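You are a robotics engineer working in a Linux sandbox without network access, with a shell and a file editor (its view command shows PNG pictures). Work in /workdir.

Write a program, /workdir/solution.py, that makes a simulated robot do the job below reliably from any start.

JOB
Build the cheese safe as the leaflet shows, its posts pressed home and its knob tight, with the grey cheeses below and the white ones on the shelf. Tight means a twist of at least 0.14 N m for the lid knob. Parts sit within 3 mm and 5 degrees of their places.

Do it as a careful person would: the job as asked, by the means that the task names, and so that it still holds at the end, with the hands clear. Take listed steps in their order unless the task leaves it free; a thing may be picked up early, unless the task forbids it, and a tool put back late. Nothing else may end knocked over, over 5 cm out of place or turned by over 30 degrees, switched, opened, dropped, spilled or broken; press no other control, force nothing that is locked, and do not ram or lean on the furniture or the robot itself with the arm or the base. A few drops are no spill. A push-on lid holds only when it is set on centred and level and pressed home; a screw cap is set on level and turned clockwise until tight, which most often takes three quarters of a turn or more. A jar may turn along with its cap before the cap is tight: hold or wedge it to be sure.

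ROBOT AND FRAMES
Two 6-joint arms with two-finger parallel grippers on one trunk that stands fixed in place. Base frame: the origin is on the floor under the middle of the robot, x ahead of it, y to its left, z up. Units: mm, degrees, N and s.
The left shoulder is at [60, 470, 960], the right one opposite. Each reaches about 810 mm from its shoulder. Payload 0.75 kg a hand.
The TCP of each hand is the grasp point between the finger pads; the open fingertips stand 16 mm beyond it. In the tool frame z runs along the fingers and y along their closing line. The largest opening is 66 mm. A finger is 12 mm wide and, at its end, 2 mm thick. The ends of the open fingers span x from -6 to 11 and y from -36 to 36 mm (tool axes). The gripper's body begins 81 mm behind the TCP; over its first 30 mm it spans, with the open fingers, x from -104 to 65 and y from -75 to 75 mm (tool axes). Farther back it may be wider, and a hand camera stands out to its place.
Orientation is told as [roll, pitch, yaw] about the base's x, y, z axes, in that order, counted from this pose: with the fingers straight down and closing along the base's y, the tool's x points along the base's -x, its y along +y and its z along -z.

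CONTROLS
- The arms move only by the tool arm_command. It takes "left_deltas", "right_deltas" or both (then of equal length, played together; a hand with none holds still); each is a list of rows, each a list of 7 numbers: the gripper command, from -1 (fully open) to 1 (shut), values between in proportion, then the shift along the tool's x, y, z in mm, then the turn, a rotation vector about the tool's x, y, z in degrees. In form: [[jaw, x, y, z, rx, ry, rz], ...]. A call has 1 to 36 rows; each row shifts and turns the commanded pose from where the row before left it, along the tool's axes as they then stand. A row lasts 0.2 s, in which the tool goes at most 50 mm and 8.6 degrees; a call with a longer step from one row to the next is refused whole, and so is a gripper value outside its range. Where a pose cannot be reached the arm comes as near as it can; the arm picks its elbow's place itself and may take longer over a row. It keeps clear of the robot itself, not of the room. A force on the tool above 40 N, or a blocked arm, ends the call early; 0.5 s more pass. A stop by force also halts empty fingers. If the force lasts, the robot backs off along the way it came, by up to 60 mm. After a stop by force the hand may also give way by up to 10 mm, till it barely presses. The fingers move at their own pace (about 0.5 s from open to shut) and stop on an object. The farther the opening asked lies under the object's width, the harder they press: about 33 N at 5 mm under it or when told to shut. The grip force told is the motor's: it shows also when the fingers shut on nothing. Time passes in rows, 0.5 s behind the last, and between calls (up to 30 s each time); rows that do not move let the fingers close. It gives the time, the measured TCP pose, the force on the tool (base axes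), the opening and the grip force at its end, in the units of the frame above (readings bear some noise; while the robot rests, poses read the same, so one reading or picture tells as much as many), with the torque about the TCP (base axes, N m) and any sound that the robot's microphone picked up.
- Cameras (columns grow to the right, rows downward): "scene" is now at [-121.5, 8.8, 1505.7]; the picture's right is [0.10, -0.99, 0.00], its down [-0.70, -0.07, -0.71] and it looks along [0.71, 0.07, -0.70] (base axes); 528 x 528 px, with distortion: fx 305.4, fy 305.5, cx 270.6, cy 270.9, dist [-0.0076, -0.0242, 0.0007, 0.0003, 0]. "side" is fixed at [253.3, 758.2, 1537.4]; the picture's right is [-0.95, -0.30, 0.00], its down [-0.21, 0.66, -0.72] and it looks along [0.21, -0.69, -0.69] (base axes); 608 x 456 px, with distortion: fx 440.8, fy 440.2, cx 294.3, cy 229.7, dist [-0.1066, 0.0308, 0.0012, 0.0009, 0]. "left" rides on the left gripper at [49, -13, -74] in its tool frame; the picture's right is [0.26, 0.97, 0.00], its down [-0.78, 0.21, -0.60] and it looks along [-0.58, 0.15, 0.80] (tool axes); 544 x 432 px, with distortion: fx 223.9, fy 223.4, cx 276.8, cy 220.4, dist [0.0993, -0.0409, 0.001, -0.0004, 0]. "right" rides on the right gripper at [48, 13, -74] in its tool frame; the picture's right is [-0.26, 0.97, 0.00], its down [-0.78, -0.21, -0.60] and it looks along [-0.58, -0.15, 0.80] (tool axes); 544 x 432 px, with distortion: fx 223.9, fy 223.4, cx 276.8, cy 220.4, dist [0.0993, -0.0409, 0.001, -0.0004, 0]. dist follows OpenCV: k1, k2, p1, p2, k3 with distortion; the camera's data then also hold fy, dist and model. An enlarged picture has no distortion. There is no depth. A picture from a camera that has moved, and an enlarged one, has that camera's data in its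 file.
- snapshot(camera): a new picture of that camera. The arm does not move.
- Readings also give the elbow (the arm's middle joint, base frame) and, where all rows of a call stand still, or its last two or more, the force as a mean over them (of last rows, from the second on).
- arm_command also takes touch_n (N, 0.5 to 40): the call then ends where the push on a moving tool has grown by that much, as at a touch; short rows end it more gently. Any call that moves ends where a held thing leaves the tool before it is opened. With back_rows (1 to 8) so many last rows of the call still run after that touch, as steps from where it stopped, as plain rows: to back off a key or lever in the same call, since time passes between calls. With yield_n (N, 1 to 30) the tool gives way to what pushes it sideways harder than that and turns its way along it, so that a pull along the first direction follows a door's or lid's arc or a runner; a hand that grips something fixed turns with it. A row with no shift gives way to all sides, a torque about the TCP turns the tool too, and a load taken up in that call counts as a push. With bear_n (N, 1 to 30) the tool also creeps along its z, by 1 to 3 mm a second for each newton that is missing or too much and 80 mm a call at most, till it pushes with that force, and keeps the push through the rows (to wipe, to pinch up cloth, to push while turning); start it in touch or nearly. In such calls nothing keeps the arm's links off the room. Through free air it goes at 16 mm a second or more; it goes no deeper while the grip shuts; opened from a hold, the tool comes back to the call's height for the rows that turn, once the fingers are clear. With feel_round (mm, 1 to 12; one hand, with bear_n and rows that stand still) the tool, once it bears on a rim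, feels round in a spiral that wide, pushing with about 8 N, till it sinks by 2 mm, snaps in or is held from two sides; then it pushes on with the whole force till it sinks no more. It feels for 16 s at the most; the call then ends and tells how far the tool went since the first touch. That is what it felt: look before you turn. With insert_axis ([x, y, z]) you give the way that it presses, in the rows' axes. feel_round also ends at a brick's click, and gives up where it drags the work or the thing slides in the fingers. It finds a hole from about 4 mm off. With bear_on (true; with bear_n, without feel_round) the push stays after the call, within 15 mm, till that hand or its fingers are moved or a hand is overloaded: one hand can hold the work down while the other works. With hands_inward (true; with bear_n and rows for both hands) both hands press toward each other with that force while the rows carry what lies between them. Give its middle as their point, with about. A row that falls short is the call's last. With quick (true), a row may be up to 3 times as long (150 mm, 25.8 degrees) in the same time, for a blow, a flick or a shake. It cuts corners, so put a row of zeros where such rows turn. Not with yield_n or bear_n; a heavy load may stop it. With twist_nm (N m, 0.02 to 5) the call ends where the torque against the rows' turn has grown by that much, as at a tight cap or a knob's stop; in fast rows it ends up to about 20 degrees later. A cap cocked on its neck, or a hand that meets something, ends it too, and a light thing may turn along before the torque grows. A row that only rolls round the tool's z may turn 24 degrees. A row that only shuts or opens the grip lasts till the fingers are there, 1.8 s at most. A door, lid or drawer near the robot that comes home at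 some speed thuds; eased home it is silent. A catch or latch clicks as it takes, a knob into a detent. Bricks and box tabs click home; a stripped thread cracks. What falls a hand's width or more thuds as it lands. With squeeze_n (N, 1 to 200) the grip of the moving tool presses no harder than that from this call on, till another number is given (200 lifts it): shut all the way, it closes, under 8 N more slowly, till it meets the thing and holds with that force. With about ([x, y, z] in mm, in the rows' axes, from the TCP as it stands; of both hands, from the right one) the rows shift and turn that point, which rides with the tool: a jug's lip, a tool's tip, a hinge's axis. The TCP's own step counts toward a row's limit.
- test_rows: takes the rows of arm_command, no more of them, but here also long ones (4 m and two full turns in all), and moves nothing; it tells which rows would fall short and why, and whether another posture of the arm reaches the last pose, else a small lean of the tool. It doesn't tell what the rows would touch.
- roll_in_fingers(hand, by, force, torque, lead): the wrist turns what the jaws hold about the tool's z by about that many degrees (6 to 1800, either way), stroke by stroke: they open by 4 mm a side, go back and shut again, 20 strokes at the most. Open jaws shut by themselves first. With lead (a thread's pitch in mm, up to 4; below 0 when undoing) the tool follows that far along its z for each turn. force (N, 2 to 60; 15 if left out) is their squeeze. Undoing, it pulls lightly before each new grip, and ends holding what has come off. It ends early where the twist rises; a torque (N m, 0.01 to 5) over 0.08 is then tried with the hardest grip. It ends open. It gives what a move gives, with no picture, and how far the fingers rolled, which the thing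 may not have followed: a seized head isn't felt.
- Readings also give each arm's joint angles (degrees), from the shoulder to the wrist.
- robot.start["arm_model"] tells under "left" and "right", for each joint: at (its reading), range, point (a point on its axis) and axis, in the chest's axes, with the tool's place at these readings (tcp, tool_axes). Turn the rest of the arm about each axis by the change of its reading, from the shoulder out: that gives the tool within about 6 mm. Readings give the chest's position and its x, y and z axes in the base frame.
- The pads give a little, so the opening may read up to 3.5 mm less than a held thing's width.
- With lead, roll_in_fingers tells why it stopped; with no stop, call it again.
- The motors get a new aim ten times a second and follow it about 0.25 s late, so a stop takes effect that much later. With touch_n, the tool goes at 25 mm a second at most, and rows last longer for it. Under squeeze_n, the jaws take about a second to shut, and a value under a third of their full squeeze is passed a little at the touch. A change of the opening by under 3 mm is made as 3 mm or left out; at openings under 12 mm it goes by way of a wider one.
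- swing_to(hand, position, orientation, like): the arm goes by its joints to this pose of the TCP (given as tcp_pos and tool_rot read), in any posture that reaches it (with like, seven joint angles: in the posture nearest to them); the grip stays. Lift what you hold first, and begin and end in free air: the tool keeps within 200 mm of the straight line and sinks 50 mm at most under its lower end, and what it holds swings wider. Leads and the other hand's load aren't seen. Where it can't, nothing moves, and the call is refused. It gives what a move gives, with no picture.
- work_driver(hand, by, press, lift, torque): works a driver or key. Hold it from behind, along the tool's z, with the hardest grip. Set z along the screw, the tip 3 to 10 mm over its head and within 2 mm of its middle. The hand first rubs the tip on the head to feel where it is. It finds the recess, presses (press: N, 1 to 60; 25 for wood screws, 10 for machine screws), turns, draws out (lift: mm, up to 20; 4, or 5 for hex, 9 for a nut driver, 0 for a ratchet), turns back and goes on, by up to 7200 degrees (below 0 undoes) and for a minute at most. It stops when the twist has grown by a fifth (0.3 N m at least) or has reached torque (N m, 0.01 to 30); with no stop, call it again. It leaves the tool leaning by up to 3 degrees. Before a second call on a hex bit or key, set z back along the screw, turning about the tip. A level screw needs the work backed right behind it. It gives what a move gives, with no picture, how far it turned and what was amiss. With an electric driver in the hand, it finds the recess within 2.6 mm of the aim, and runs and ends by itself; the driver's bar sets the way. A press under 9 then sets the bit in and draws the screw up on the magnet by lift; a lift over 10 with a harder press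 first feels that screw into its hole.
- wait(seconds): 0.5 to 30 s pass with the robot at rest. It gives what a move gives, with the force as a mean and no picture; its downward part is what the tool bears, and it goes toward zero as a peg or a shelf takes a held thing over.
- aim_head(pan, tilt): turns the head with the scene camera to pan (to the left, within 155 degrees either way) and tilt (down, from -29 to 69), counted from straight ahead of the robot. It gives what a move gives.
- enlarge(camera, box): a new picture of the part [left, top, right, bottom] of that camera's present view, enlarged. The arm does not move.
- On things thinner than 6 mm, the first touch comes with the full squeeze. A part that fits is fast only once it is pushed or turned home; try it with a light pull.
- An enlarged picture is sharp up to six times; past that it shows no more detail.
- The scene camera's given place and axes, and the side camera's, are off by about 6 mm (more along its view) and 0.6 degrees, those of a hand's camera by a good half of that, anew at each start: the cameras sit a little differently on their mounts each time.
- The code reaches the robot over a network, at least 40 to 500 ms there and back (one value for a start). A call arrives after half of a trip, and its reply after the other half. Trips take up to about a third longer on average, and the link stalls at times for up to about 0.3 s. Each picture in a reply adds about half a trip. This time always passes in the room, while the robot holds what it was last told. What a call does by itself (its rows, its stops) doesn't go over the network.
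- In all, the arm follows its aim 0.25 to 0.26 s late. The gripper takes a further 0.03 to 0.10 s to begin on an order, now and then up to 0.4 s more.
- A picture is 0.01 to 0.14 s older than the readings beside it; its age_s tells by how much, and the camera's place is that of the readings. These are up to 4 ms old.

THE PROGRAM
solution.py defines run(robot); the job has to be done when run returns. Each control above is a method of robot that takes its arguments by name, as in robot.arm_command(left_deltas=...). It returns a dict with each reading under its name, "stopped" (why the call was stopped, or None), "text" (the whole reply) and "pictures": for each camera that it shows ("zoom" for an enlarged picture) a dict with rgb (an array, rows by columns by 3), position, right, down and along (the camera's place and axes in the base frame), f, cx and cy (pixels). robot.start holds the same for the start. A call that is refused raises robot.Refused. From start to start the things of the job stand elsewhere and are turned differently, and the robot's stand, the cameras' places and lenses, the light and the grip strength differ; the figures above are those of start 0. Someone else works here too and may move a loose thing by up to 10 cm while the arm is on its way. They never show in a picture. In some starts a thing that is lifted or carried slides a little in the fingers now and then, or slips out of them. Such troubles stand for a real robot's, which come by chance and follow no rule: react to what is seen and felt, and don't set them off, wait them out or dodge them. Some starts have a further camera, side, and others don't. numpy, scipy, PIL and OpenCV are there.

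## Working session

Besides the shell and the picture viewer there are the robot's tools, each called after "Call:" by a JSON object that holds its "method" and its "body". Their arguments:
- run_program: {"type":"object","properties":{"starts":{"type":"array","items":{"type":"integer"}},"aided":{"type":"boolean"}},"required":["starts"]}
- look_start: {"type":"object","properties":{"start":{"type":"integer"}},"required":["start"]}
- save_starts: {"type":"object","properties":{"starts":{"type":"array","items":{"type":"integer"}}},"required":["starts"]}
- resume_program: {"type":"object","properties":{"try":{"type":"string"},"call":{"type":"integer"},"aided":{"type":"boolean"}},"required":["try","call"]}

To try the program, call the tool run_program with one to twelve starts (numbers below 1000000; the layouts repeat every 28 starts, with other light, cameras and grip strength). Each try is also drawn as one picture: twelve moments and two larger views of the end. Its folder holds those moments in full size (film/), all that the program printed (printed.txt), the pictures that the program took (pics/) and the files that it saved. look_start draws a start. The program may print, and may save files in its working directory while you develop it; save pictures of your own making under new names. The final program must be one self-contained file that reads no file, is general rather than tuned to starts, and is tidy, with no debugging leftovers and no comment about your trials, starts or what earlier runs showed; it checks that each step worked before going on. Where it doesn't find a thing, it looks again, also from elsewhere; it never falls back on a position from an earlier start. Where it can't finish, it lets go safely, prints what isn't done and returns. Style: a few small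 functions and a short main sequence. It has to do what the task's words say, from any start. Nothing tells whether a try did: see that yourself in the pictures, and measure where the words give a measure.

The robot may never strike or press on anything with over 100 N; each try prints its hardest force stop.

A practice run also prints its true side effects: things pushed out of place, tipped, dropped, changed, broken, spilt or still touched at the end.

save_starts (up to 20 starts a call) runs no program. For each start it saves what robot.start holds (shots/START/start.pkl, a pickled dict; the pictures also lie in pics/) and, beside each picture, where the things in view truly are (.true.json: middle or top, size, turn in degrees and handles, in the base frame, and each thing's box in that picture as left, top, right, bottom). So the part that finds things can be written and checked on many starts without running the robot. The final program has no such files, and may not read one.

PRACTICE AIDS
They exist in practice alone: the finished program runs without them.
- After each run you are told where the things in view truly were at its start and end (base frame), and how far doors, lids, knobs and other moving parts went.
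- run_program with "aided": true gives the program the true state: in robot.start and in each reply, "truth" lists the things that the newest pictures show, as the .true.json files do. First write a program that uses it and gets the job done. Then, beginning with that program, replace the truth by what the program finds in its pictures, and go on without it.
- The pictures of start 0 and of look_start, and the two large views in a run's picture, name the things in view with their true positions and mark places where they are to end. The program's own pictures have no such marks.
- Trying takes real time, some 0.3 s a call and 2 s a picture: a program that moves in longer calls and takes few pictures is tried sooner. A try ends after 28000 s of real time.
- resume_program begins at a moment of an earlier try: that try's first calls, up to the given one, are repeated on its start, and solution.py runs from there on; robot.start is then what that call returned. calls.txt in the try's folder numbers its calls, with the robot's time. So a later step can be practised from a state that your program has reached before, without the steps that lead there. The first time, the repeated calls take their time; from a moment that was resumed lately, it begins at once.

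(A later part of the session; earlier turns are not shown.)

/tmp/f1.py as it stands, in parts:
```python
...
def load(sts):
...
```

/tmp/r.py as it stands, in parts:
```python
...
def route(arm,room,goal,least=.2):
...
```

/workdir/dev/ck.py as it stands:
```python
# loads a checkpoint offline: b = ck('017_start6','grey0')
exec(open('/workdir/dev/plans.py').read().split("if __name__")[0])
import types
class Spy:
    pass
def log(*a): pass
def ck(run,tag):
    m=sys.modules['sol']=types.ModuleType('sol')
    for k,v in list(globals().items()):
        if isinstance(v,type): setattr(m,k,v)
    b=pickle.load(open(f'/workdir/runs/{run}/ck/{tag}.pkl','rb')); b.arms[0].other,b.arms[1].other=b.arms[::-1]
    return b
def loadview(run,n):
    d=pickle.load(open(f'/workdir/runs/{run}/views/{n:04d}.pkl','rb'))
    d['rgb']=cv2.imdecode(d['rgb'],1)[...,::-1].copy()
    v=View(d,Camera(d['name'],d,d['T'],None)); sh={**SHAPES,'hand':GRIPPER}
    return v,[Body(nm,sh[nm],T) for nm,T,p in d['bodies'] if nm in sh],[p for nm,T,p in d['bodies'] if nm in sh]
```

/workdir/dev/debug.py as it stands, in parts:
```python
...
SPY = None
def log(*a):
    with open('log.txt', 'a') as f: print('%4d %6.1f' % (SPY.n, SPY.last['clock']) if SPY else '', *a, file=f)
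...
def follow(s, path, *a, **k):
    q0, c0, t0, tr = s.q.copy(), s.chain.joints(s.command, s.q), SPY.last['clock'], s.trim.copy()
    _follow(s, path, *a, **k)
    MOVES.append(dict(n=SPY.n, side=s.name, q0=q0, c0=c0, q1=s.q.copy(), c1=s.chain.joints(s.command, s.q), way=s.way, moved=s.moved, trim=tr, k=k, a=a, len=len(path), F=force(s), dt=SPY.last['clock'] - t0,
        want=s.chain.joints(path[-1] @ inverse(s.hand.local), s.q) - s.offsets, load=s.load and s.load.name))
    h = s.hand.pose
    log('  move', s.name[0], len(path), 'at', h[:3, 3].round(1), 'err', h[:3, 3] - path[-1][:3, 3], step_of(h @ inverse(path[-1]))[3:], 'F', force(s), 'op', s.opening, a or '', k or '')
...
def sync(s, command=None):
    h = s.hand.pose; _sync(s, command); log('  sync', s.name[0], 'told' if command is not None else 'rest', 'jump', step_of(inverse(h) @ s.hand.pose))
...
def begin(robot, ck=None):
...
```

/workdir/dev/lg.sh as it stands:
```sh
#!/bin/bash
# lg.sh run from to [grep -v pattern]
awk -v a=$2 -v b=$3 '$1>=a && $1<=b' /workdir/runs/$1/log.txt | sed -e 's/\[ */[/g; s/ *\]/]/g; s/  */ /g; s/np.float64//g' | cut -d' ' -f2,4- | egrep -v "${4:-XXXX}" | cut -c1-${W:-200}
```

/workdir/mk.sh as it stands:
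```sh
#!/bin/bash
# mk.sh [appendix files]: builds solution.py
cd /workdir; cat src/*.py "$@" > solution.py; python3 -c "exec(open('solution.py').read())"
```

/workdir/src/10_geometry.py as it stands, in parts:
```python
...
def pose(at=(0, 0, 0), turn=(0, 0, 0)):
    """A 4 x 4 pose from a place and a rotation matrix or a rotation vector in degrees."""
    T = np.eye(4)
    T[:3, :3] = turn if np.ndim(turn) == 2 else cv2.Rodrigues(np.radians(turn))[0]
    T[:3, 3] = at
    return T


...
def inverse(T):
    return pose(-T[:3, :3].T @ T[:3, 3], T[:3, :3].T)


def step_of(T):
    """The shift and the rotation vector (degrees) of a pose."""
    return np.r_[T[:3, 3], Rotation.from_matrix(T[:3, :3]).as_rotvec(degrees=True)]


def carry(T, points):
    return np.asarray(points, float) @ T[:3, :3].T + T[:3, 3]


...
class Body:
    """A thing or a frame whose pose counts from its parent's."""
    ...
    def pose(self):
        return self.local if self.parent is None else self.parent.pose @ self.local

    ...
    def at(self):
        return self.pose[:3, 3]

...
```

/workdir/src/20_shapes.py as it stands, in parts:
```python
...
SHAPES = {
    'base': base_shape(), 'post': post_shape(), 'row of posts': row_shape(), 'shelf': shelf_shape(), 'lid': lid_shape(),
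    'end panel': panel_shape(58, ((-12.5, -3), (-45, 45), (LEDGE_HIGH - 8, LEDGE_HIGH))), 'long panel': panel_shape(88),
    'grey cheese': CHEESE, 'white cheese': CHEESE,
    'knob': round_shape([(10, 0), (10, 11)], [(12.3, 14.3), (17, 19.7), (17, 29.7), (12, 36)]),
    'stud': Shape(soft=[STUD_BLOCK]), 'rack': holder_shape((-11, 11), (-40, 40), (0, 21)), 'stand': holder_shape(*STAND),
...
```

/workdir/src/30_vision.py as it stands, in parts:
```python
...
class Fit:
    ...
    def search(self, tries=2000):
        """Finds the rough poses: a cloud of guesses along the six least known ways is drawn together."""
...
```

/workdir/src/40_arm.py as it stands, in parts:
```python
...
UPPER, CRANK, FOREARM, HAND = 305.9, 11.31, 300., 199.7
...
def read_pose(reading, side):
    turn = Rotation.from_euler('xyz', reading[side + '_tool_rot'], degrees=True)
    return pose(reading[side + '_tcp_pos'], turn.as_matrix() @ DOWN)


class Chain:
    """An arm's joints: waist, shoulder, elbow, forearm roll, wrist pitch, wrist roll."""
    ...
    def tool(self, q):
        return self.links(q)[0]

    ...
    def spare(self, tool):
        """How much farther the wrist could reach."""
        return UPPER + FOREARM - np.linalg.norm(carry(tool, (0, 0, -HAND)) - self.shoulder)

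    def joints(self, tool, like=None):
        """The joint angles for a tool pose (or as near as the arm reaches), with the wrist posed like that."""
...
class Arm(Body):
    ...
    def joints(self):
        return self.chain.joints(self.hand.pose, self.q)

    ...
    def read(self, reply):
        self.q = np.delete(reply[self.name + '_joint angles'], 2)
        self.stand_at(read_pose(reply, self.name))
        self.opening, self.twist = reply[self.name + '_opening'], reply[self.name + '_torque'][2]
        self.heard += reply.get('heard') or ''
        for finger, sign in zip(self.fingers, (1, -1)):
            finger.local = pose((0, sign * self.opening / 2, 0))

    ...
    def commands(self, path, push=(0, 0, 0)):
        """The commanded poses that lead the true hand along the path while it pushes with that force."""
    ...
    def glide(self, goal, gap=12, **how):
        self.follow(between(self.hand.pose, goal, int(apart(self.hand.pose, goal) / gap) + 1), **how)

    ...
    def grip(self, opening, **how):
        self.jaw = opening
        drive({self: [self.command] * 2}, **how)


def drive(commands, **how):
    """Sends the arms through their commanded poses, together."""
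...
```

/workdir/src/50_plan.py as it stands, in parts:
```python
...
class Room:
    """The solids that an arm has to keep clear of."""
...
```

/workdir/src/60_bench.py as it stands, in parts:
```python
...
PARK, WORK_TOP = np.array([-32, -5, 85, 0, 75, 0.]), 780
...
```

```bash
cd /workdir && cat > dev/drift.py <<'E'
def run(robot):
    bench = begin(robot)
    arm = bench.arms[0]
    for a in bench.arms: a.sync()
    below = Room([Body('table', SHAPES['table'], pose((0, 0, min(a.hand.at[2] for a in bench.arms) - 70)))])
    for a in bench.arms: a.follow(route(a, below, PARK, least=-1))
    ch = arm.chain
    q1 = np.array([10, 15, 70, 20, 60, 20.]); q0 = q1 - 3
    P0, P1 = ch.tool(q0), ch.tool(q1)
    arm.follow([ch.tool(q) for q in np.linspace(arm.q, q0, 20)])
    rng = np.random.default_rng(1)
    def show(tag): log('RES', tag, (arm.q - q1).round(2), step_of(inverse(P1) @ arm.local).round(2))
    def rows(path): drive({arm: path})
    for k in range(3):
        arm.sync(P0); arm.sync(P1); show('swing')
    for k in range(2):
        arm.sync(P0); rows([P1]); show('row')
    for k in range(3):
        arm.sync(P0); d = rng.uniform(-25, 25, 6) * (1, .4, .6, 1, .6, 1)
        rows([ch.tool(q0 + d * np.sin(t)) for t in np.linspace(0, np.pi, 30)]); rows([P1]); show('joint loop')
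    for k in range(3):
        arm.sync(P0); d = rng.uniform(-1, 1, (2, 3)) * 50
        rows([pose(d[0] * np.sin(t) + d[1] * (1 - np.cos(t)) / 2 + (0, 0, 20 * np.sin(t / 2))) @ P0 for t in np.linspace(0, 2 * np.pi, 30)]); arm_pose = None
        rows([ch.tool(q0 - 2), P0, P1]); show('shift loop')
    for k in range(3):
        arm.sync(P0); d = rng.uniform(-1, 1, (2, 3)) * 18
        rows([P0 @ pose(turn=d[0] * np.sin(t) + d[1] * (1 - np.cos(t)) / 2) for t in np.linspace(0, 2 * np.pi, 30)])
        rows([ch.tool(q0 - 2), P0, P1]); show('turn loop')
    for k in range(2):
        arm.sync(P0)
        for j in range(12): rows([ch.tool(q0 + rng.uniform(-1, 1, 6))])
        rows([ch.tool(q0 - 2), P0, P1]); show('many calls')
    for k in range(2):
        arm.sync(P0)
        for j in range(6): arm.grip(20 + 30 * (j % 2))
        rows([P1]); show('grips')
    for k in range(2):
        arm.sync(ch.tool(q0 + 8)); rows([ch.tool(q) for q in np.linspace(q0 + 8, q0, 8)]); rows([P1]); show('one way')
    for k in range(2):
        arm.sync(ch.tool(q0 + 28 * np.array([1, 0, .5, 1, .5, 1]))); rows([ch.tool(q0 - 2)]); rows([P0, P1]); show('long way')
    bench.arms[0].follow([ch.tool(q) for q in np.linspace(arm.q, PARK, 20)])
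E
./mk.sh dev/debug.py dev/drift.py
```

```text
(no output)
```

Call:
{"method": "run_program", "body": {"starts": [112], "aided": true}}

```text
start 112: the program ran to its end; ended at 209 s after 101 calls; force stops 0; side effects: none; picture: runs/029_start112/film.png
truly, at the start (base frame, mm): cheese safe base middle [560.0, 80.0, 805.0], turned -90.0 degrees; end panel middle [596.0, 300.0, 848.0], turned -90.0 degrees; long panel middle [665.0, 330.0, 848.0], turned -90.0 degrees; end panel middle [596.0, -140.0, 848.0], turned -90.0 degrees; long panel middle [665.0, -170.0, 848.0], turned -90.0 degrees; slatted shelf middle [475.0, 445.0, 805.0], turned 0.0 degrees; grey goat cheese middle [538.0, 254.0, 800.0], turned -178.0 degrees; grey goat cheese middle [422.0, 335.0, 800.0], turned -90.0 degrees; white goat cheese middle [414.0, 222.0, 800.0], turned 175.0 degrees; white goat cheese middle [510.0, 335.0, 800.0], turned -90.0 degrees; cheese safe lid middle [454.0, -175.0, 797.0], turned -95.0 degrees; corner post middle [405.0, 170.0, 857.0], turned 180.0 degrees; corner post middle [405.0, 110.0, 857.0], turned 180.0 degrees; corner post middle [405.0, 50.0, 857.0], turned 180.0 degrees; corner post middle [405.0, -10.0, 857.0], turned 180.0 degrees; lid knob middle [597.0, -270.0, 802.0], turned 153.0 degrees
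truly, at the end (base frame, mm): cheese safe base middle [560.0, 80.0, 805.0], turned -90.0 degrees; end panel middle [596.0, 300.0, 848.0], turned -90.0 degrees; long panel middle [665.0, 330.0, 848.0], turned -90.0 degrees; end panel middle [596.0, -140.0, 848.0], turned -90.0 degrees; long panel middle [665.0, -170.0, 848.0], turned -90.0 degrees; slatted shelf middle [475.0, 445.0, 805.0], turned 0.0 degrees; grey goat cheese middle [538.0, 254.0, 800.0], turned -178.0 degrees; grey goat cheese middle [422.0, 335.0, 800.0], turned -90.0 degrees; white goat cheese middle [414.0, 222.0, 800.0], turned 175.0 degrees; white goat cheese middle [510.0, 335.0, 800.0], turned -90.0 degrees; cheese safe lid middle [454.0, -175.0, 797.0], turned -95.0 degrees; corner post middle [405.0, 170.0, 857.0], turned 180.0 degrees; corner post middle [405.0, 110.0, 857.0], turned 180.0 degrees; corner post middle [405.0, 50.0, 857.0], turned 180.0 degrees; corner post middle [405.0, -10.0, 857.0], turned 180.0 degrees; lid knob middle [597.0, -270.0, 802.0], turned 153.0 degrees
```

```bash
cd /workdir && grep -E "RES|TEXT|CRASH" runs/029_start112/log.txt | sed -e 's/\[ */[/g; s/ *\]/]/g; s/  */ /g' | cut -c1-200
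```

```text
 9 26.9 RES swing [-0.17 0.29 0.27 -0.06 -0.14 -0.6] [0.34 3.68 3.35 -0.34 0.24 0.33]
 11 28.8 RES swing [-0.08 0.33 0.15 -0.3 -0.08 -0.3] [0.25 3.39 3.32 -0.48 0.19 0.25]
 13 30.7 RES swing [0.01 0.25 0.23 -0.44 -0.13 -0.3] [0.68 3.04 3.2 -0.54 0.15 0.38]
 15 33.2 RES row [-0.12 0.26 0.55 -0.3 -0.37 -0.22] [0.8 4.78 4.34 -0.56 0.17 0.04]
 17 35.7 RES row [-0.16 0.19 0.51 -0.2 -0.3 -0.27] [0.7 4.36 3.5 -0.46 0.17 0.04]
 20 45.0 RES joint loop [-0.11 0.43 0.13 -0.46 -0. -0.21] [0.3 4.44 4.03 -0.68 0.27 0.2]
 23 54.1 RES joint loop [-0.25 0.48 -0.05 -0.3 0.28 -0.4] [-0.12 4.93 3.42 -0.64 0.4 0.22]
 26 63.6 RES joint loop [-0.02 0.23 0.35 -0.63 -0.24 -0.1] [0.44 4.1 3.41 -0.72 0.05 0.23]
 29 74.0 RES shift loop [-0.15 0.26 0.49 -0.21 -0.2 -0.3] [1.09 4.63 4.02 -0.52 0.3 0.07]
 32 84.4 RES shift loop [-0.1 0.52 -0.08 -0.48 0.24 0.02] [0.26 4.26 3.92 -0.72 0.39 0.01]
 35 94.9 RES shift loop [-0.21 0.37 0.25 -0.3 -0.01 -0.26] [0.31 5.03 3.78 -0.62 0.3 0.07]
 38 105.2 RES turn loop [-0.25 0.26 0.45 -0.18 -0.2 -0.44] [0.33 5.21 3.65 -0.52 0.22 0.12]
 41 115.8 RES turn loop [-0.23 0.31 0.25 -0.25 -0.02 -0.21] [0.13 4.82 3.22 -0.56 0.25 -0.01]
 44 126.2 RES turn loop [-0.13 0.48 0.11 -0.44 -0.03 -0.25] [0.13 4.65 4.38 -0.68 0.27 0.2]
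 58 140.7 RES many calls [-0.16 0.37 0.09 -0.46 0.13 -0.43] [0.15 4.6 3.23 -0.7 0.28 0.41]
 72 155.4 RES many calls [-0.12 0.32 0.14 -0.38 0.1 -0.1] [0.5 4.1 3.12 -0.62 0.3 0.07]
 80 165.8 RES grips [-0.17 0.33 0.26 -0.29 0.05 -0.52] [0.75 4.68 3.65 -0.6 0.37 0.35]
 88 176.1 RES grips [-0.23 0.49 0.15 -0.14 -0.11 -0.5] [-0.19 4.79 4.45 -0.48 0.27 0.2]
 91 182.3 RES one way [-0.12 0.4 0.15 -0.52 -0.16 -0.3] [-0.26 4.51 3.89 -0.68 0.1 0.31]
 94 188.6 RES one way [-0.37 0.47 0.1 0.04 0.09 -0.48] [-0.33 5.22 3.72 -0.42 0.39 0.01]
 97 196.4 RES long way [-0.18 0.33 0.16 -0.3 -0.1 -0.31] [-0.28 4.18 3.2 -0.52 0.14 0.17]
 100 204.4 RES long way [-0.1 0.35 0.15 -0.46 -0.22 -0.35] [-0.43 3.89 3.47 -0.58 0.02 0.36]
```

```bash
cd /workdir && cat > dev/drift.py <<'E'
def run(robot):
    bench = begin(robot)
    arm = bench.arms[0]
    for a in bench.arms: a.sync()
    below = Room([Body('table', SHAPES['table'], pose((0, 0, min(a.hand.at[2] for a in bench.arms) - 70)))])
    for a in bench.arms: a.follow(route(a, below, PARK, least=-1))
    ch = arm.chain; D = []
    rng = np.random.default_rng(1)
    def show(tag, goal=None): D.append(dict(tag=tag, raw=np.delete(SPY.last['left_joint angles'], 2), q=arm.q.copy(), c=ch.joints(arm.command, arm.q), T=read_pose(SPY.last, 'left'), goal=goal, way=arm.way.copy(), trim=arm.trim.copy()))
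    for e in (70, 42):
        q1 = np.array([10, 15 + (70 - e) * .9, e, 20, 60, 20.]); q0 = q1 - 3
        arm.follow([ch.tool(q) for q in np.linspace(arm.q, q0, 20)])
        for k in range(8):
            drive({arm: [ch.tool(q0)]}); drive({arm: [ch.tool(q1)]}); show(f'up{e}')
        for k in range(4):
            drive({arm: [arm.command] * 2}); show(f'still{e}')
        for k in range(8):
            drive({arm: [ch.tool(q1 + 3)]}); drive({arm: [ch.tool(q1)]}); show(f'down{e}')
        for k in range(50):
            goal = pose(rng.normal(size=3) * 1.5) @ ch.tool(q1)
            arm.glide(goal); show(f'settle{e}', goal)
    pickle.dump(D, open('D.pkl', 'wb'))
    bench.arms[0].follow([ch.tool(q) for q in np.linspace(arm.q, PARK, 20)])
E
./mk.sh dev/debug.py dev/drift.py
```

```text
(no output)
```

Call:
{"method": "run_program", "body": {"starts": [112,115], "aided": true}}

```text
start 112: the program ran to its end; ended at 254 s after 182 calls; force stops 0; side effects: none; picture: runs/030_start112/film.png
truly, at the start (base frame, mm): cheese safe base middle [560.0, 80.0, 805.0], turned -90.0 degrees; end panel middle [596.0, 300.0, 848.0], turned -90.0 degrees; long panel middle [665.0, 330.0, 848.0], turned -90.0 degrees; end panel middle [596.0, -140.0, 848.0], turned -90.0 degrees; long panel middle [665.0, -170.0, 848.0], turned -90.0 degrees; slatted shelf middle [475.0, 445.0, 805.0], turned 0.0 degrees; grey goat cheese middle [538.0, 254.0, 800.0], turned -178.0 degrees; grey goat cheese middle [422.0, 335.0, 800.0], turned -90.0 degrees; white goat cheese middle [414.0, 222.0, 800.0], turned 175.0 degrees; white goat cheese middle [510.0, 335.0, 800.0], turned -90.0 degrees; cheese safe lid middle [454.0, -175.0, 797.0], turned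 -95.0 degrees; corner post middle [405.0, 170.0, 857.0], turned 180.0 degrees; corner post middle [405.0, 110.0, 857.0], turned 180.0 degrees; corner post middle [405.0, 50.0, 857.0], turned 180.0 degrees; corner post middle [405.0, -10.0, 857.0], turned 180.0 degrees; lid knob middle [597.0, -270.0, 802.0], turned 153.0 degrees
truly, at the end (base frame, mm): cheese safe base middle [560.0, 80.0, 805.0], turned -90.0 degrees; end panel middle [596.0, 300.0, 848.0], turned -90.0 degrees; long panel middle [665.0, 330.0, 848.0], turned -90.0 degrees; end panel middle [596.0, -140.0, 848.0], turned -90.0 degrees; long panel middle [665.0, -170.0, 848.0], turned -90.0 degrees; slatted shelf middle [475.0, 445.0, 805.0], turned 0.0 degrees; grey goat cheese middle [538.0, 254.0, 800.0], turned -178.0 degrees; grey goat cheese middle [422.0, 335.0, 800.0], turned -90.0 degrees; white goat cheese middle [414.0, 222.0, 800.0], turned 175.0 degrees; white goat cheese middle [510.0, 335.0, 800.0], turned -90.0 degrees; cheese safe lid middle [454.0, -175.0, 797.0], turned -95.0 degrees; corner post middle [405.0, 170.0, 857.0], turned 180.0 degrees; corner post middle [405.0, 110.0, 857.0], turned 180.0 degrees; corner post middle [405.0, 50.0, 857.0], turned 180.0 degrees; corner post middle [405.0, -10.0, 857.0], turned 180.0 degrees; lid knob middle [597.0, -270.0, 802.0], turned 153.0 degrees

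start 115: the program ran to its end; ended at 229 s after 180 calls; force stops 0; side effects: none; picture: runs/030_start115/film.png
truly, at the start (base frame, mm): cheese safe base middle [560.0, 30.0, 805.0], turned -90.0 degrees; end panel middle [596.0, 250.0, 848.0], turned -90.0 degrees; long panel middle [665.0, 280.0, 848.0], turned -90.0 degrees; end panel middle [596.0, -190.0, 848.0], turned -90.0 degrees; long panel middle [665.0, -220.0, 848.0], turned -90.0 degrees; slatted shelf middle [475.0, 395.0, 805.0], turned 0.0 degrees; grey goat cheese middle [510.0, 200.0, 800.0], turned -90.0 degrees; grey goat cheese middle [422.0, 302.0, 800.0], turned -94.0 degrees; white goat cheese middle [418.0, 236.0, 800.0], turned -176.0 degrees; white goat cheese middle [510.0, 285.0, 800.0], turned -90.0 degrees; cheese safe lid middle [461.0, -328.0, 797.0], turned -87.0 degrees; corner post middle [405.0, 120.0, 857.0], turned 180.0 degrees; corner post middle [405.0, 60.0, 857.0], turned 180.0 degrees; corner post middle [405.0, 0.0, 857.0], turned 180.0 degrees; corner post middle [405.0, -60.0, 857.0], turned 180.0 degrees; lid knob middle [605.0, -345.0, 802.0], turned 180.0 degrees
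truly, at the end (base frame, mm): cheese safe base middle [560.0, 30.0, 805.0], turned -90.0 degrees; end panel middle [596.0, 250.0, 848.0], turned -90.0 degrees; long panel middle [665.0, 280.0, 848.0], turned -90.0 degrees; end panel middle [596.0, -190.0, 848.0], turned -90.0 degrees; long panel middle [665.0, -220.0, 848.0], turned -90.0 degrees; slatted shelf middle [475.0, 395.0, 805.0], turned 0.0 degrees; grey goat cheese middle [510.0, 200.0, 800.0], turned -90.0 degrees; grey goat cheese middle [422.0, 302.0, 800.0], turned -94.0 degrees; white goat cheese middle [418.0, 236.0, 800.0], turned -176.0 degrees; white goat cheese middle [510.0, 285.0, 800.0], turned -90.0 degrees; cheese safe lid middle [461.0, -328.0, 797.0], turned -87.0 degrees; corner post middle [405.0, 120.0, 857.0], turned 180.0 degrees; corner post middle [405.0, 60.0, 857.0], turned 180.0 degrees; corner post middle [405.0, 0.0, 857.0], turned 180.0 degrees; corner post middle [405.0, -60.0, 857.0], turned 180.0 degrees; lid knob middle [605.0, -345.0, 802.0], turned 180.0 degrees
```

```bash
cd /workdir && cat > /tmp/d.py <<'E'
import sys,pickle,numpy as np
sys.path.insert(0,'/workdir/dev')
from ck import *
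np.set_printoptions(precision=2,suppress=True,linewidth=200)
ch=Chain((60,470,960))
for s in (112,115):
    D=pickle.load(open(f'/workdir/runs/030_start{s}/D.pkl','rb'))
    for e in (70,42):
        for t in ('up','still','down'):
            d=[x for x in D if x['tag']==f'{t}{e}']
            raw=np.array([x['raw']-x['c'] for x in d]); q=np.array([x['q']-x['c'] for x in d]); P=np.array([x['T'][:3,3] for x in d]); Pr=np.array([ch.tool(x['raw'])[:3,3] for x in d])
            print(s,t,e,'raw',raw.mean(0),raw.std(0),'q',q.std(0),'tcp',P.std(0),'rawtcp',Pr.std(0))
        d=[x for x in D if x['tag']==f'settle{e}']
        E=np.array([x['T'][:3,3]-x['goal'][:3,3] for x in d]); print('settle',E.std(0),np.abs(E).max(0), 'spare',ch.spare(d[0]['T']))
E
python3 /tmp/d.py
```

```text
112 up 70 raw [-0.13  0.5  -0.04 -0.41  0.05 -0.19] [0.08 0.13 0.26 0.13 0.2  0.23] q [0.07 0.12 0.25 0.15 0.19 0.25] tcp [0.48 0.52 0.45] rawtcp [0.51 0.68 0.32]
112 still 70 raw [-0.2   0.65  0.2  -0.2   0.1  -0.1 ] [0.   0.05 0.   0.   0.   0.  ] q [0.02 0.02 0.04 0.06 0.03 0.04] tcp [0.04 0.07 0.26] rawtcp [0.12 0.02 0.48]
112 down 70 raw [ 0.14  2.05  0.83 -0.01  0.5   0.33] [0.07 0.17 0.24 0.08 0.19 0.12] q [0.08 0.18 0.24 0.1  0.19 0.12] tcp [0.54 0.65 0.71] rawtcp [0.58 0.63 0.72]
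settle [0.64 0.56 1.24] [1.62 1.7  4.57] spare 77.25286790052053
112 up 42 raw [-0.25  0.94 -0.06 -0.21  0.12 -0.26] [0.05 0.2  0.29 0.09 0.29 0.07] q [0.05 0.19 0.28 0.1  0.29 0.07] tcp [0.39 0.2  1.44] rawtcp [0.43 0.34 1.59]
112 still 42 raw [-0.3   1.52 -0.65 -0.2   0.9  -0.2 ] [0.   0.04 0.05 0.   0.   0.  ] q [0.01 0.04 0.09 0.02 0.04 0.03] tcp [0.08 0.11 0.08] rawtcp [0.14 0.02 0.41]
112 down 42 raw [0.01 2.6  0.55 0.01 0.45 0.27] [0.08 0.17 0.36 0.16 0.27 0.16] q [0.07 0.19 0.39 0.15 0.28 0.14] tcp [0.41 0.55 0.74] rawtcp [0.41 0.58 0.84]
settle [0.9  0.55 1.38] [2.58 1.23 5.24] spare 18.456065769015254
115 up 70 raw [-0.19  0.48 -0.1  -0.39  0.19 -0.3 ] [0.14 0.22 0.29 0.15 0.15 0.12] q [0.12 0.24 0.31 0.14 0.19 0.1 ] tcp [1.17 0.71 0.91] rawtcp [1.14 0.82 0.93]
115 still 70 raw [-0.2   0.6  -0.05 -0.4   0.2  -0.3 ] [0.   0.   0.05 0.   0.   0.  ] q [0.02 0.03 0.04 0.04 0.05 0.06] tcp [0.05 0.11 0.26] rawtcp [0.11 0.02 0.36]
115 down 70 raw [0.19 2.04 0.97 0.06 0.35 0.19] [0.11 0.21 0.4  0.09 0.26 0.11] q [0.09 0.2  0.39 0.09 0.23 0.1 ] tcp [1.05 0.85 1.1 ] rawtcp [0.99 0.91 1.37]
settle [0.85 0.78 1.8 ] [2.38 2.2  5.21] spare 77.32668649694017
115 up 42 raw [-0.11  0.41  0.64 -0.16 -0.25 -0.31] [0.18 0.26 0.66 0.28 0.4  0.27] q [0.17 0.24 0.65 0.26 0.39 0.25] tcp [0.68 1.49 1.64] rawtcp [0.63 1.54 1.92]
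115 still 42 raw [-0.25  0.5   1.3   0.1  -0.7  -0.5 ] [0.05 0.   0.   0.   0.   0.  ] q [0.01 0.04 0.05 0.05 0.06 0.05] tcp [0.04 0.05 0.29] rawtcp [0.15 0.56 0.  ]
115 down 42 raw [0.18 2.31 1.12 0.05 0.16 0.21] [0.11 0.16 0.39 0.15 0.28 0.14] q [0.12 0.17 0.41 0.17 0.28 0.18] tcp [0.71 1.08 1.03] rawtcp [0.73 0.98 1.2 ]
settle [0.96 1.15 1.73] [2.51 2.86 6.04] spare 20.32672981676808
```

```bash
cd /workdir && cat > /tmp/d.py <<'E'
import sys,pickle,numpy as np
sys.path.insert(0,'/workdir/dev')
from ck import *
np.set_printoptions(precision=2,suppress=True,linewidth=220)
ch=Chain((60,470,960))
for s in (112,115):
    D=pickle.load(open(f'/workdir/runs/030_start{s}/D.pkl','rb'))
    for e in (70,42):
        d=[x for x in D if x['tag'] in (f'up{e}',f'down{e}')]
        for t in ('up','down'):
            dd=[x for x in d if x['tag']==f'{t}{e}']
            S=np.array([step_of(inverse(dd[0]['T'])@x['T']) for x in dd]); S-=S.mean(0)
            W=np.array([carry(x['T'],(0,0,-HAND)) for x in dd]); W-=W.mean(0)
            print(s,t,e,'tool sd',S.std(0),'wrist sd',W.std(0)); print('    elbow',np.array([x['q'][2]-x['c'][2] for x in dd]),'waist',np.array([x['q'][0]-x['c'][0] for x in dd]))
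D=pickle.load(open(f'/workdir/runs/030_start115/D.pkl','rb'))
d=[x for x in D if x['tag']=='settle42']
for a,x in list(zip(d,d[1:]))[:26]:
    w=ch.joints(x['goal'],x['q'])
    print('want',(w-a['q'])[1:3],'got',(x['q']-a['q'])[1:3],'q-c',(x['q']-x['c'])[1:3],'way',x['way'][1:3],'err',x['T'][:3,3]-x['goal'][:3,3])
E
python3 /tmp/d.py
```

```text
112 up 70 tool sd [0.63 0.47 0.3  0.12 0.07 0.15] wrist sd [0.5  0.51 0.52]
    elbow [ 0.48  0.27 -0.07  0.17 -0.27 -0.09 -0.24  0.27] waist [-0.05 -0.15 -0.2  -0.12 -0.01 -0.15 -0.14 -0.23]
112 down 70 tool sd [0.39 0.68 0.77 0.09 0.12 0.07] wrist sd [0.83 0.6  0.59]
    elbow [1.13 0.89 1.37 1.05 0.54 0.82 0.75 0.96] waist [-0.01  0.12  0.21  0.2   0.14  0.09  0.24  0.21]
112 up 42 tool sd [0.87 0.78 0.95 0.12 0.25 0.08] wrist sd [0.64 0.38 0.94]
    elbow [ 0.61  0.24  0.03  0.12  0.13 -0.17  0.07 -0.4 ] waist [-0.19 -0.2  -0.17 -0.23 -0.28 -0.26 -0.27 -0.31]
112 down 42 tool sd [0.65 0.48 0.6  0.12 0.12 0.1 ] wrist sd [0.52 0.72 0.58]
    elbow [0.49 0.41 0.21 0.96 0.9  1.35 0.97 0.22] waist [-0.07  0.08  0.01  0.08 -0.03 -0.08  0.15  0.02]
115 up 70 tool sd [0.99 0.69 1.12 0.05 0.07 0.12] wrist sd [1.17 0.84 0.91]
    elbow [-0.4  -0.23 -0.43  0.1   0.25  0.42  0.31 -0.1 ] waist [-0.4  -0.07 -0.2  -0.16 -0.06 -0.02 -0.3  -0.19]
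115 down 70 tool sd [1.21 0.87 0.91 0.09 0.07 0.1 ] wrist sd [0.99 0.65 1.07]
    elbow [1.27 0.64 0.78 1.75 0.62 1.29 0.83 1.44] waist [0.15 0.11 0.12 0.16 0.06 0.34 0.29 0.26]
115 up 42 tool sd [0.92 1.93 0.9  0.12 0.13 0.12] wrist sd [0.64 1.58 1.56]
    elbow [ 0.09 -0.39  0.89  1.67  1.12  0.56  1.06  1.45] waist [ 0.09 -0.04 -0.32 -0.17 -0.2  -0.15  0.18 -0.31]
115 down 42 tool sd [0.91 1.06 0.89 0.12 0.09 0.05] wrist sd [0.54 1.07 1.03]
    elbow [1.52 1.64 0.58 1.92 0.82 1.14 1.27 1.28] waist [ 0.36  0.14 -0.01  0.18  0.32  0.26  0.11  0.09]
want [-0.88  1.03] got [-0.99  1.44] q-c [2.15 0.54] way [-1.  1.] err [-0.23  0.44 -1.28]
want [-0.34  1.49] got [-0.14  1.22] q-c [2.41 0.03] way [-1.  1.] err [ 0.79 -0.29 -0.43]
want [ 0.47 -1.49] got [ 0.32 -0.82] q-c [0.34 1.88] way [ 1. -1.] err [ 0.03  0.4  -1.88]
want [-0.06 -0.57] got [-0.38 -0.64] q-c [1.97 1.3 ] way [-1. -1.] err [0.47 1.7  4.71]
want [ 0.82 -0.69] got [ 0.51 -0.06] q-c [0.12 1.97] way [ 1. -1.] err [-1.27  1.79 -0.85]
want [-0.19  0.35] got [-0.78  1.43] q-c [1.7  1.26] way [-1.  1.] err [-1.59 -0.16  0.07]
want [ 0.97 -1.84] got [ 1.12 -2.16] q-c [0.45 1.19] way [ 1. -1.] err [-0.24 -0.5  -0.1 ]
want [-1.21  2.45] got [-1.32  2.61] q-c [2.02 0.51] way [-1.  1.] err [-1.17 -1.99  0.12]
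want [ 0.51 -1.43] got [ 0.75 -1.77] q-c [0.6  1.05] way [ 1. -1.] err [-0.52 -2.01 -0.82]
want [ 0.52 -0.4 ] got [0.19 0.07] q-c [0.13 1.72] way [ 1. -1.] err [-0.12  1.51  0.66]
want [ 1.57 -2.66] got [ 1.24 -2.05] q-c [0.   2.01] way [ 1. -1.] err [-1.18 -0.27 -0.63]
want [-1.61  3.03] got [-1.81  3.32] q-c [1.89 0.7 ] way [-1.  1.] err [-1.11 -0.68  0.19]
want [ 0.96 -2.46] got [ 1.23 -2.76] q-c [0.47 1.26] way [ 1. -1.] err [-0.63 -2.86 -1.58]
want [ 0.29 -0.38] got [ 0.51 -0.66] q-c [0.53 1.16] way [ 1. -1.] err [-0.82 -2.68 -1.2 ]
want [-1.96  3.38] got [-1.36  2.42] q-c [ 2.6  -0.43] way [-1.  1.] err [ 2.15 -0.11 -0.49]
want [ 0.89 -2.21] got [ 1.37 -2.89] q-c [0.87 0.66] way [ 1. -1.] err [ 0.7  -1.15 -1.08]
want [ 0.23 -0.19] got [ 0.31 -0.48] q-c [0.64 0.87] way [ 1. -1.] err [-0.01  1.55  0.3 ]
want [-1.78  3.85] got [-1.74  3.57] q-c [2.22 0.08] way [-1.  1.] err [0.43 1.09 1.46]
want [ 1.5  -2.79] got [ 1.48 -2.75] q-c [0.58 1.09] way [ 1. -1.] err [ 0.02 -0.9   0.4 ]
want [-0.77  1.37] got [-0.5   0.85] q-c [ 2.47 -0.27] way [-1.  1.] err [ 1.27 -0.38  0.32]
want [-0.96  2.03] got [-0.58  1.23] q-c [ 2.68 -0.7 ] way [-1.  1.] err [1.67 0.35 0.92]
want [-0.25  0.32] got [-0.26  0.61] q-c [2.44 0.22] way [-1.  1.] err [ 0.08 -0.94 -1.04]
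want [ 0.37 -1.24] got [-0.01 -0.11] q-c [0.2 2.2] way [ 1. -1.] err [-1.76 -1.61 -2.57]
want [ 0.05 -0.14] got [ 0.02 -0.14] q-c [0.39 1.23] way [ 1. -1.] err [2.51 1.76 1.86]
want [ 0.12 -0.5 ] got [ 0.11 -0.07] q-c [0.41 1.66] way [ 1. -1.] err [ 0.21  1.05 -2.32]
want [-0.37  0.32] got [-0.5   0.44] q-c [2.32 0.17] way [-1.  1.] err [-0.26 -0.43  0.82]
```

```bash
cd /workdir && python3 - <<'E'
s=open('dev/drift.py').read()
a=s.index("        for k in range(8):\n            drive({arm: [ch.tool(q0)]})"); b=s.index("    pickle.dump")
s=s[:a]+'''        for k in range(8):
            arm.sync(ch.tool(q0)); arm.sync(ch.tool(q1)); show(f'up{e}')
        for k in range(4):
            arm.read(SPY.wait(seconds=4)); show(f'still{e}')
        for k in range(8):
            arm.sync(ch.tool(q1 + 3)); arm.sync(ch.tool(q1)); show(f'down{e}')
        for k in range(50):
            goal = pose(rng.normal(size=3) * 1.5) @ ch.tool(q1)
            arm.sync(arm.commands([goal])[-1]); show(f'settle{e}', goal)
'''+s[b:]
open('dev/drift.py','w').write(s)
E
./mk.sh dev/debug.py dev/drift.py
```

```text
(no output)
```

Call:
{"method": "run_program", "body": {"starts": [115], "aided": true}}

```text
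start 115: the program ran to its end; ended at 206 s after 180 calls; force stops 0; side effects: none; picture: runs/031_start115/film.png
truly, at the start (base frame, mm): cheese safe base middle [560.0, 30.0, 805.0], turned -90.0 degrees; end panel middle [596.0, 250.0, 848.0], turned -90.0 degrees; long panel middle [665.0, 280.0, 848.0], turned -90.0 degrees; end panel middle [596.0, -190.0, 848.0], turned -90.0 degrees; long panel middle [665.0, -220.0, 848.0], turned -90.0 degrees; slatted shelf middle [475.0, 395.0, 805.0], turned 0.0 degrees; grey goat cheese middle [510.0, 200.0, 800.0], turned -90.0 degrees; grey goat cheese middle [422.0, 302.0, 800.0], turned -94.0 degrees; white goat cheese middle [418.0, 236.0, 800.0], turned -176.0 degrees; white goat cheese middle [510.0, 285.0, 800.0], turned -90.0 degrees; cheese safe lid middle [461.0, -328.0, 797.0], turned -87.0 degrees; corner post middle [405.0, 120.0, 857.0], turned 180.0 degrees; corner post middle [405.0, 60.0, 857.0], turned 180.0 degrees; corner post middle [405.0, 0.0, 857.0], turned 180.0 degrees; corner post middle [405.0, -60.0, 857.0], turned 180.0 degrees; lid knob middle [605.0, -345.0, 802.0], turned 180.0 degrees
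truly, at the end (base frame, mm): cheese safe base middle [560.0, 30.0, 805.0], turned -90.0 degrees; end panel middle [596.0, 250.0, 848.0], turned -90.0 degrees; long panel middle [665.0, 280.0, 848.0], turned -90.0 degrees; end panel middle [596.0, -190.0, 848.0], turned -90.0 degrees; long panel middle [665.0, -220.0, 848.0], turned -90.0 degrees; slatted shelf middle [475.0, 395.0, 805.0], turned 0.0 degrees; grey goat cheese middle [510.0, 200.0, 800.0], turned -90.0 degrees; grey goat cheese middle [422.0, 302.0, 800.0], turned -94.0 degrees; white goat cheese middle [418.0, 236.0, 800.0], turned -176.0 degrees; white goat cheese middle [510.0, 285.0, 800.0], turned -90.0 degrees; cheese safe lid middle [461.0, -328.0, 797.0], turned -87.0 degrees; corner post middle [405.0, 120.0, 857.0], turned 180.0 degrees; corner post middle [405.0, 60.0, 857.0], turned 180.0 degrees; corner post middle [405.0, 0.0, 857.0], turned 180.0 degrees; corner post middle [405.0, -60.0, 857.0], turned 180.0 degrees; lid knob middle [605.0, -345.0, 802.0], turned 180.0 degrees
```

```bash
cd /workdir && sed -i 's/030_/031_/g; s/(112,115)/(115,)/' /tmp/d.py && cat >> /tmp/d.py <<'E'
for e in (70,42):
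    d=[x for x in D if x['tag']==f'settle{e}']
    E=np.array([x['T'][:3,3]-x['goal'][:3,3] for x in d]); print('settle',E.mean(0),E.std(0),np.abs(E).max(0))
    for x in D:
        if x['tag']==f'still{e}': print(x['q']-x['c'],x['T'][:3,3])
E
python3 /tmp/d.py; grep -c Refus runs/031_start115/log.txt; tail -3 runs/031_start115/calls.txt
```

```text
115 up 70 tool sd [0.22 0.31 0.29 0.12 0.12 0.1 ] wrist sd [0.49 0.65 0.27]
    elbow [ 0.28  0.16 -0.17  0.26  0.22  0.39  0.27  0.05] waist [ 0.06  0.14  0.01  0.01 -0.14 -0.07 -0.04 -0.12]
115 down 70 tool sd [0.4  0.32 0.22 0.07 0.07 0.05] wrist sd [0.45 0.43 0.35]
    elbow [1.03 1.21 1.31 1.46 1.24 1.35 0.85 1.07] waist [-0.02  0.05  0.08 -0.    0.05  0.06  0.01 -0.12]
115 up 42 tool sd [0.24 0.24 0.22 0.11 0.11 0.13] wrist sd [0.45 0.47 0.18]
    elbow [-0.05 -0.17  0.37  0.    0.13  0.61  0.16 -0.19] waist [0.16 0.03 0.14 0.03 0.16 0.18 0.1  0.12]
115 down 42 tool sd [0.29 0.23 0.18 0.11 0.07 0.08] wrist sd [0.36 0.34 0.27]
    elbow [0.66 0.78 0.84 1.43 0.58 0.61 1.13 1.05] waist [-0.08 -0.11 -0.19 -0.16 -0.18 -0.14 -0.12 -0.16]
want [-0.74  0.17] got [-0.79  0.16] q-c [2.19 0.21] way [-1.  1.] err [0.47 0.74 0.62]
want [-0.4  1.9] got [-0.11  1.23] q-c [ 2.52 -0.45] way [-1.  1.] err [ 0.09 -1.49  0.67]
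want [ 0.38 -1.08] got [ 0.02 -0.24] q-c [0.46 1.66] way [ 1. -1.] err [-1.87 -1.3  -1.48]
want [ 0.16 -0.74] got [ 0.09 -0.79] q-c [0.75 0.77] way [ 1. -1.] err [-0.93 -0.2   0.61]
want [ 0.57 -0.7 ] got [ 0.25 -0.31] q-c [0.5  1.21] way [ 1. -1.] err [-1.97 -2.21  0.65]
want [-0.17  0.59] got [-0.01  0.39] q-c [2.4  0.02] way [-1.  1.] err [1.11 0.44 0.17]
want [ 0.22 -0.56] got [ 0.12 -0.46] q-c [0.73 0.93] way [ 1. -1.] err [-0.34  1.2  -0.  ]
want [-0.97  2.03] got [-0.9   2.08] q-c [2.29 0.27] way [-1.  1.] err [ 0.33 -1.39 -0.18]
want [ 0.34 -1.32] got [ 0.01 -0.58] q-c [0.49 1.56] way [ 1. -1.] err [-1.42 -0.11 -1.12]
want [ 1.1  -1.47] got [ 0.84 -1.21] q-c [0.57 1.09] way [ 1. -1.] err [-1.22 -0.09  0.96]
want [ 1.49 -2.45] got [ 1.35 -2.44] q-c [0.7  0.82] way [ 1. -1.] err [-1.58 -1.37  0.97]
want [-1.81  3.64] got [-1.37  2.56] q-c [ 2.67 -0.85] way [-1.  1.] err [1.39 1.02 1.59]
want [ 0.32 -1.1 ] got [ 0.1  -0.15] q-c [0.6  1.77] way [ 1. -1.] err [ 0.27  1.34 -2.68]
want [ 0.79 -1.63] got [-0.04 -0.1 ] q-c [-0.    2.35] way [ 1. -1.] err [-1.62  1.02  0.3 ]
want [-0.91  1.57] got [-0.7   1.06] q-c [ 2.44 -0.29] way [-1.  1.] err [ 0.55 -1.11  1.01]
want [ 1.29 -2.66] got [ 1.06 -2.56] q-c [0.61 0.92] way [ 1. -1.] err [-1.    1.45  1.02]
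want [ 0.93 -0.96] got [ 0.66 -0.72] q-c [0.56 1.06] way [ 1. -1.] err [-1.01 -0.15  1.3 ]
want [-1.43  3.32] got [-1.33  2.92] q-c [ 2.34 -0.18] way [-1.  1.] err [ 0.13 -1.51  1.36]
want [ 1.44 -2.68] got [ 1.23 -2.53] q-c [0.62 0.97] way [ 1. -1.] err [-1.68  0.1   0.7 ]
want [-0.57  1.27] got [-0.23  0.61] q-c [ 2.58 -0.44] way [-1.  1.] err [ 0.97  0.72 -0.28]
want [-1.02  2.16] got [-0.92  1.97] q-c [2.34 0.04] way [-1.  1.] err [ 0.67 -0.45  0.42]
want [ 0.03 -0.29] got [-0.01 -0.29] q-c [2.23 0.82] way [-1. -1.] err [-1.12 -0.94  0.06]
want [ 0.39 -0.96] got [-0.1  -0.11] q-c [0.33 1.66] way [ 1. -1.] err [-1.16 -0.41  0.73]
want [0.18 0.15] got [-0.09  0.77] q-c [0.56 0.84] way [1. 1.] err [ 0.51  0.56 -0.34]
want [ 0.35 -1.12] got [ 0.34 -1.26] q-c [0.82 0.68] way [ 1. -1.] err [-0.49  1.05  0.28]
want [-0.38  0.89] got [-0.28  0.82] q-c [2.33 0.15] way [-1.  1.] err [ 0.64 -1.13  0.12]
settle [-0.38 -0.25  0.23] [0.71 1.07 1.02] [1.8  2.1  2.53]
[-0.09  0.4   0.37 -0.18  0.07 -0.19] [ 589.8  317.9 1100.3]
[-0.09  0.39  0.55 -0.23  0.03 -0.16] [ 589.5  318.1 1099.2]
[-0.04  0.42  0.71 -0.19 -0.09 -0.15] [ 589.4  317.6 1098. ]
[-0.04  0.48  0.66 -0.26  0.01 -0.05] [ 589.4  317.7 1097.5]
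settle [-0.3  -0.14  0.19] [0.94 1.13 0.98] [1.97 2.21 2.88]
[ 0.1   0.68  0.25 -0.22  0.06  0.12] [ 697.5  297.  1033.6]
[ 0.08  0.86  0.13 -0.17  0.23  0.1 ] [ 697.5  297.  1032.1]
[ 0.1   0.77  0.49 -0.24  0.    0.08] [ 697.3  297.1 1030.9]
[ 0.08  0.79  0.58 -0.17 -0.    0.05] [ 697.2  297.2 1030.2]
0
178 197.2 s swing_to
179 205.0 s arm_command
180 206.2 s arm_command
```

```bash
cd /workdir && cat > /tmp/w.py <<'E'
import re,glob,numpy as np,collections
R=collections.defaultdict(list)
for f in glob.glob('/workdir/runs/02[68]_*/log.txt'):
    thing=None;st=None
    for l in open(f):
        m=re.search(r'PLAN (\w+( panel| cheese)?) (\w+)',l)
        if m: thing,side=m.group(1),m.group(3)[0]
        if '> put_in' in l: st='put'
        if '> grasp' in l: st='grasp'
        m=re.search(r'move (\w) (\d+) at .*err \[(.*?)\] \[.*F \[(.*?)\]',l)
        if m and st and thing and m.group(1)==side:
            if int(m.group(2))>8: R[thing,st].append([float(m.group(3).split()[2]),float(m.group(4).split()[2])])
            st=None
for k in sorted(R): a=np.array(R[k]); print(k,len(a),'z err %.1f +- %.1f  Fz %.1f +- %.1f'%(a[:,0].mean(),a[:,0].std(),a[:,1].mean(),a[:,1].std()))
E
python3 /tmp/w.py; W=200 dev/lg.sh 028_start132 1490 1530 "sync" | grep -v "^[0-9]* move.*push" | cut -c1-190 | tail -32
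```

```text
('end panel', 'grasp') 31 z err 0.6 +- 1.6  Fz 0.4 +- 0.7
('end panel', 'put') 36 z err -0.5 +- 1.7  Fz 0.5 +- 1.4
('grey cheese', 'grasp') 49 z err 0.2 +- 1.1  Fz 0.7 +- 0.9
('grey cheese', 'put') 45 z err -0.3 +- 1.7  Fz 0.2 +- 0.7
('knob', 'grasp') 15 z err 4.1 +- 3.4  Fz 0.4 +- 1.0
('knob', 'put') 14 z err 0.5 +- 2.6  Fz 0.2 +- 0.8
('lid', 'grasp') 18 z err -0.1 +- 3.6  Fz 0.4 +- 0.9
('lid', 'put') 14 z err -7.5 +- 2.3  Fz -4.0 +- 0.8
('long panel', 'grasp') 47 z err 0.5 +- 1.6  Fz 0.3 +- 0.6
('long panel', 'put') 30 z err -1.2 +- 3.1  Fz -0.9 +- 1.1
('post', 'grasp') 69 z err 0.2 +- 1.1  Fz 1.1 +- 0.6
('post', 'put') 75 z err 0.2 +- 1.3  Fz 0.6 +- 0.7
('shelf', 'grasp') 22 z err 0.2 +- 1.3  Fz 0.1 +- 0.7
('shelf', 'put') 18 z err -0.4 +- 1.9  Fz 0.2 +- 0.6
('white cheese', 'grasp') 43 z err 0.3 +- 1.4  Fz 0.7 +- 0.9
('white cheese', 'put') 41 z err 0.1 +- 2.1  Fz 0.0 +- 0.9
2481.3 l 1 at [510.9 50.1 993.7] err [0.43 -3.23 -0.62] [0.09 -0.04 -0.01] F [0.9 -4. 0.6] op 33.1 {'push': (0, 0, -2), 'free': False}
2481.3 0.17
2482.3 l 1 at [510.8 50. 993.7] err [0.23 -3.39 -0.58] [-0.12 -0.07 -0.3] F [0.7 -3.1 0.5] op 33.1 {'push': (0, 0, -2), 'free': False}
2482.3 0.24
2483.3 l 1 at [510.6 50.1 994.] err [0.05 -3.25 -0.28] [-0.28 -0.16 -0.6] F [-0.8 -2.3 1.7] op 33.1 {'push': (0, 0, -2), 'free': False}
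2483.3 0.25
2484.3 l 1 at [510.5 50. 994.] err [-0.13 -3.43 -0.29] [-0.05 0.02 -0.45] F [-0.8 -1.6 0.9] op 33.1 {'push': (0, 0, -2), 'free': False}
2484.3 0.26
2485.3 l 1 at [510.3 50. 993.9] err [-0.4 -3.44 -0.36] [-0.38 -0.1 -0.29] F [-0.2 -3.5 0.6] op 33.1 {'push': (0, 0, -2), 'free': False}
2485.3 0.3
2485.3 ['l221'] knob:55/0.58 | hand(6.4,0.1) base(0.8,0.1) lid(2.0,0.0) | chi 19
2485.3 ['s1437'] base:31/0.94 lid:166/0.90 post:93/0.78 post:95/0.87 long :114/0.87 knob:21/0.10 | base(2.3,1.1) lid(2.7,0.7) | chi 42
2485.3 ['l221', 's1437'] knob:77/0.53 | knob(0.2,0.5) | chi 0
2485.3 ['l221', 's1437'] knob:56/0.55 | knob(0.5,0.4) | chi 0
2488.3 l 1 at [510.9 55.8 992.6] err [2.33 2.37 0.35] [0.06 0.09 0.17] F [6.5 -2.1 -0.2] op 33.1 {'push': array([-1.25, -0.83, -0.]), 'free': False}
2488.3 ['l221'] knob:56/0.54 | lid(0.6,0.0) | chi 1
2488.3 ['s1456'] base:33/0.97 lid:168/0.92 post:95/0.82 post:101/0.89 long :112/0.88 knob:23/0.22 | lid(0.8,0.3) | chi 5
2488.3 ['l221', 's1456'] knob:78/0.53 | | chi 0
2488.3 ['l221', 's1456'] knob:60/0.57 | knob(3.0,2.7) | chi 2
2491.1 l 1 at [511. 56.3 992.2] err [2.03 3.21 0.03] [-0.04 0.05 0.21] F [5.2 -1.2 -0.3] op 33.1 {'push': array([-1.21, -0.89, -0.]), 'free': False}
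2491.1 ['l221'] knob:55/0.71 | knob(0.1,0.4) | chi 1
2491.1 ['s1456'] base:31/0.97 lid:166/0.92 post:95/0.82 post:101/0.89 long :119/0.87 knob:23/0.17 | | chi 2
2493.7 l 1 at [511.1 56.5 992.1] err [2.18 3.25 0.21] [-0.01 0.09 0.21] F [4.8 -0.3 1.1] op 33.1 {'push': array([-1.2, -0.9, -0.]), 'free': False}
2497.2 l 5 at [489.1 87.9 1022.2] err [-0.55 2.77 -1.26] [0.12 0.21 -0.2] F [3.1 -2.6 0.4] op 52.1 
2497.2 offs [-0.78 0.21 0.21 0.97 1.62 -3.43] [0.92 0.22 0.17 -2.04 -0.8 0.04] cam [-0.58 3.29 -5.72 -0.03 0.02 -0.12] [-1.83 2.19 -2.26 -0.42 0.23 0.32] eye [4.58 1.88 -1.86 -0.15 0.06 -0.3
2497.2 18 call 1523
2497.2 withdraw
2498.2 l told jump [0.3 -0.12 -0.08 0.1 -0.01 0.]
2508.2 l 30 at [411.1 689.3 1139.1] err [0.49 0.2 3.94] [0.06 -0.46 0.2] F [0.7 0.6 -0.9] op 52.1 
2508.2 withdraw
2508.2 [('base', 514.0, 50.0, 805.0, 0, -80.0), ('end panel', 497.0, 140.0, 890.0, 0, 10.0), ('long panel', 578.0, 61.0, 890.0, 0, -80.0), ('end panel', 530.0, -39.0, 890.0, 0, -170.0), ('lo
2508.2 1 troubles
```

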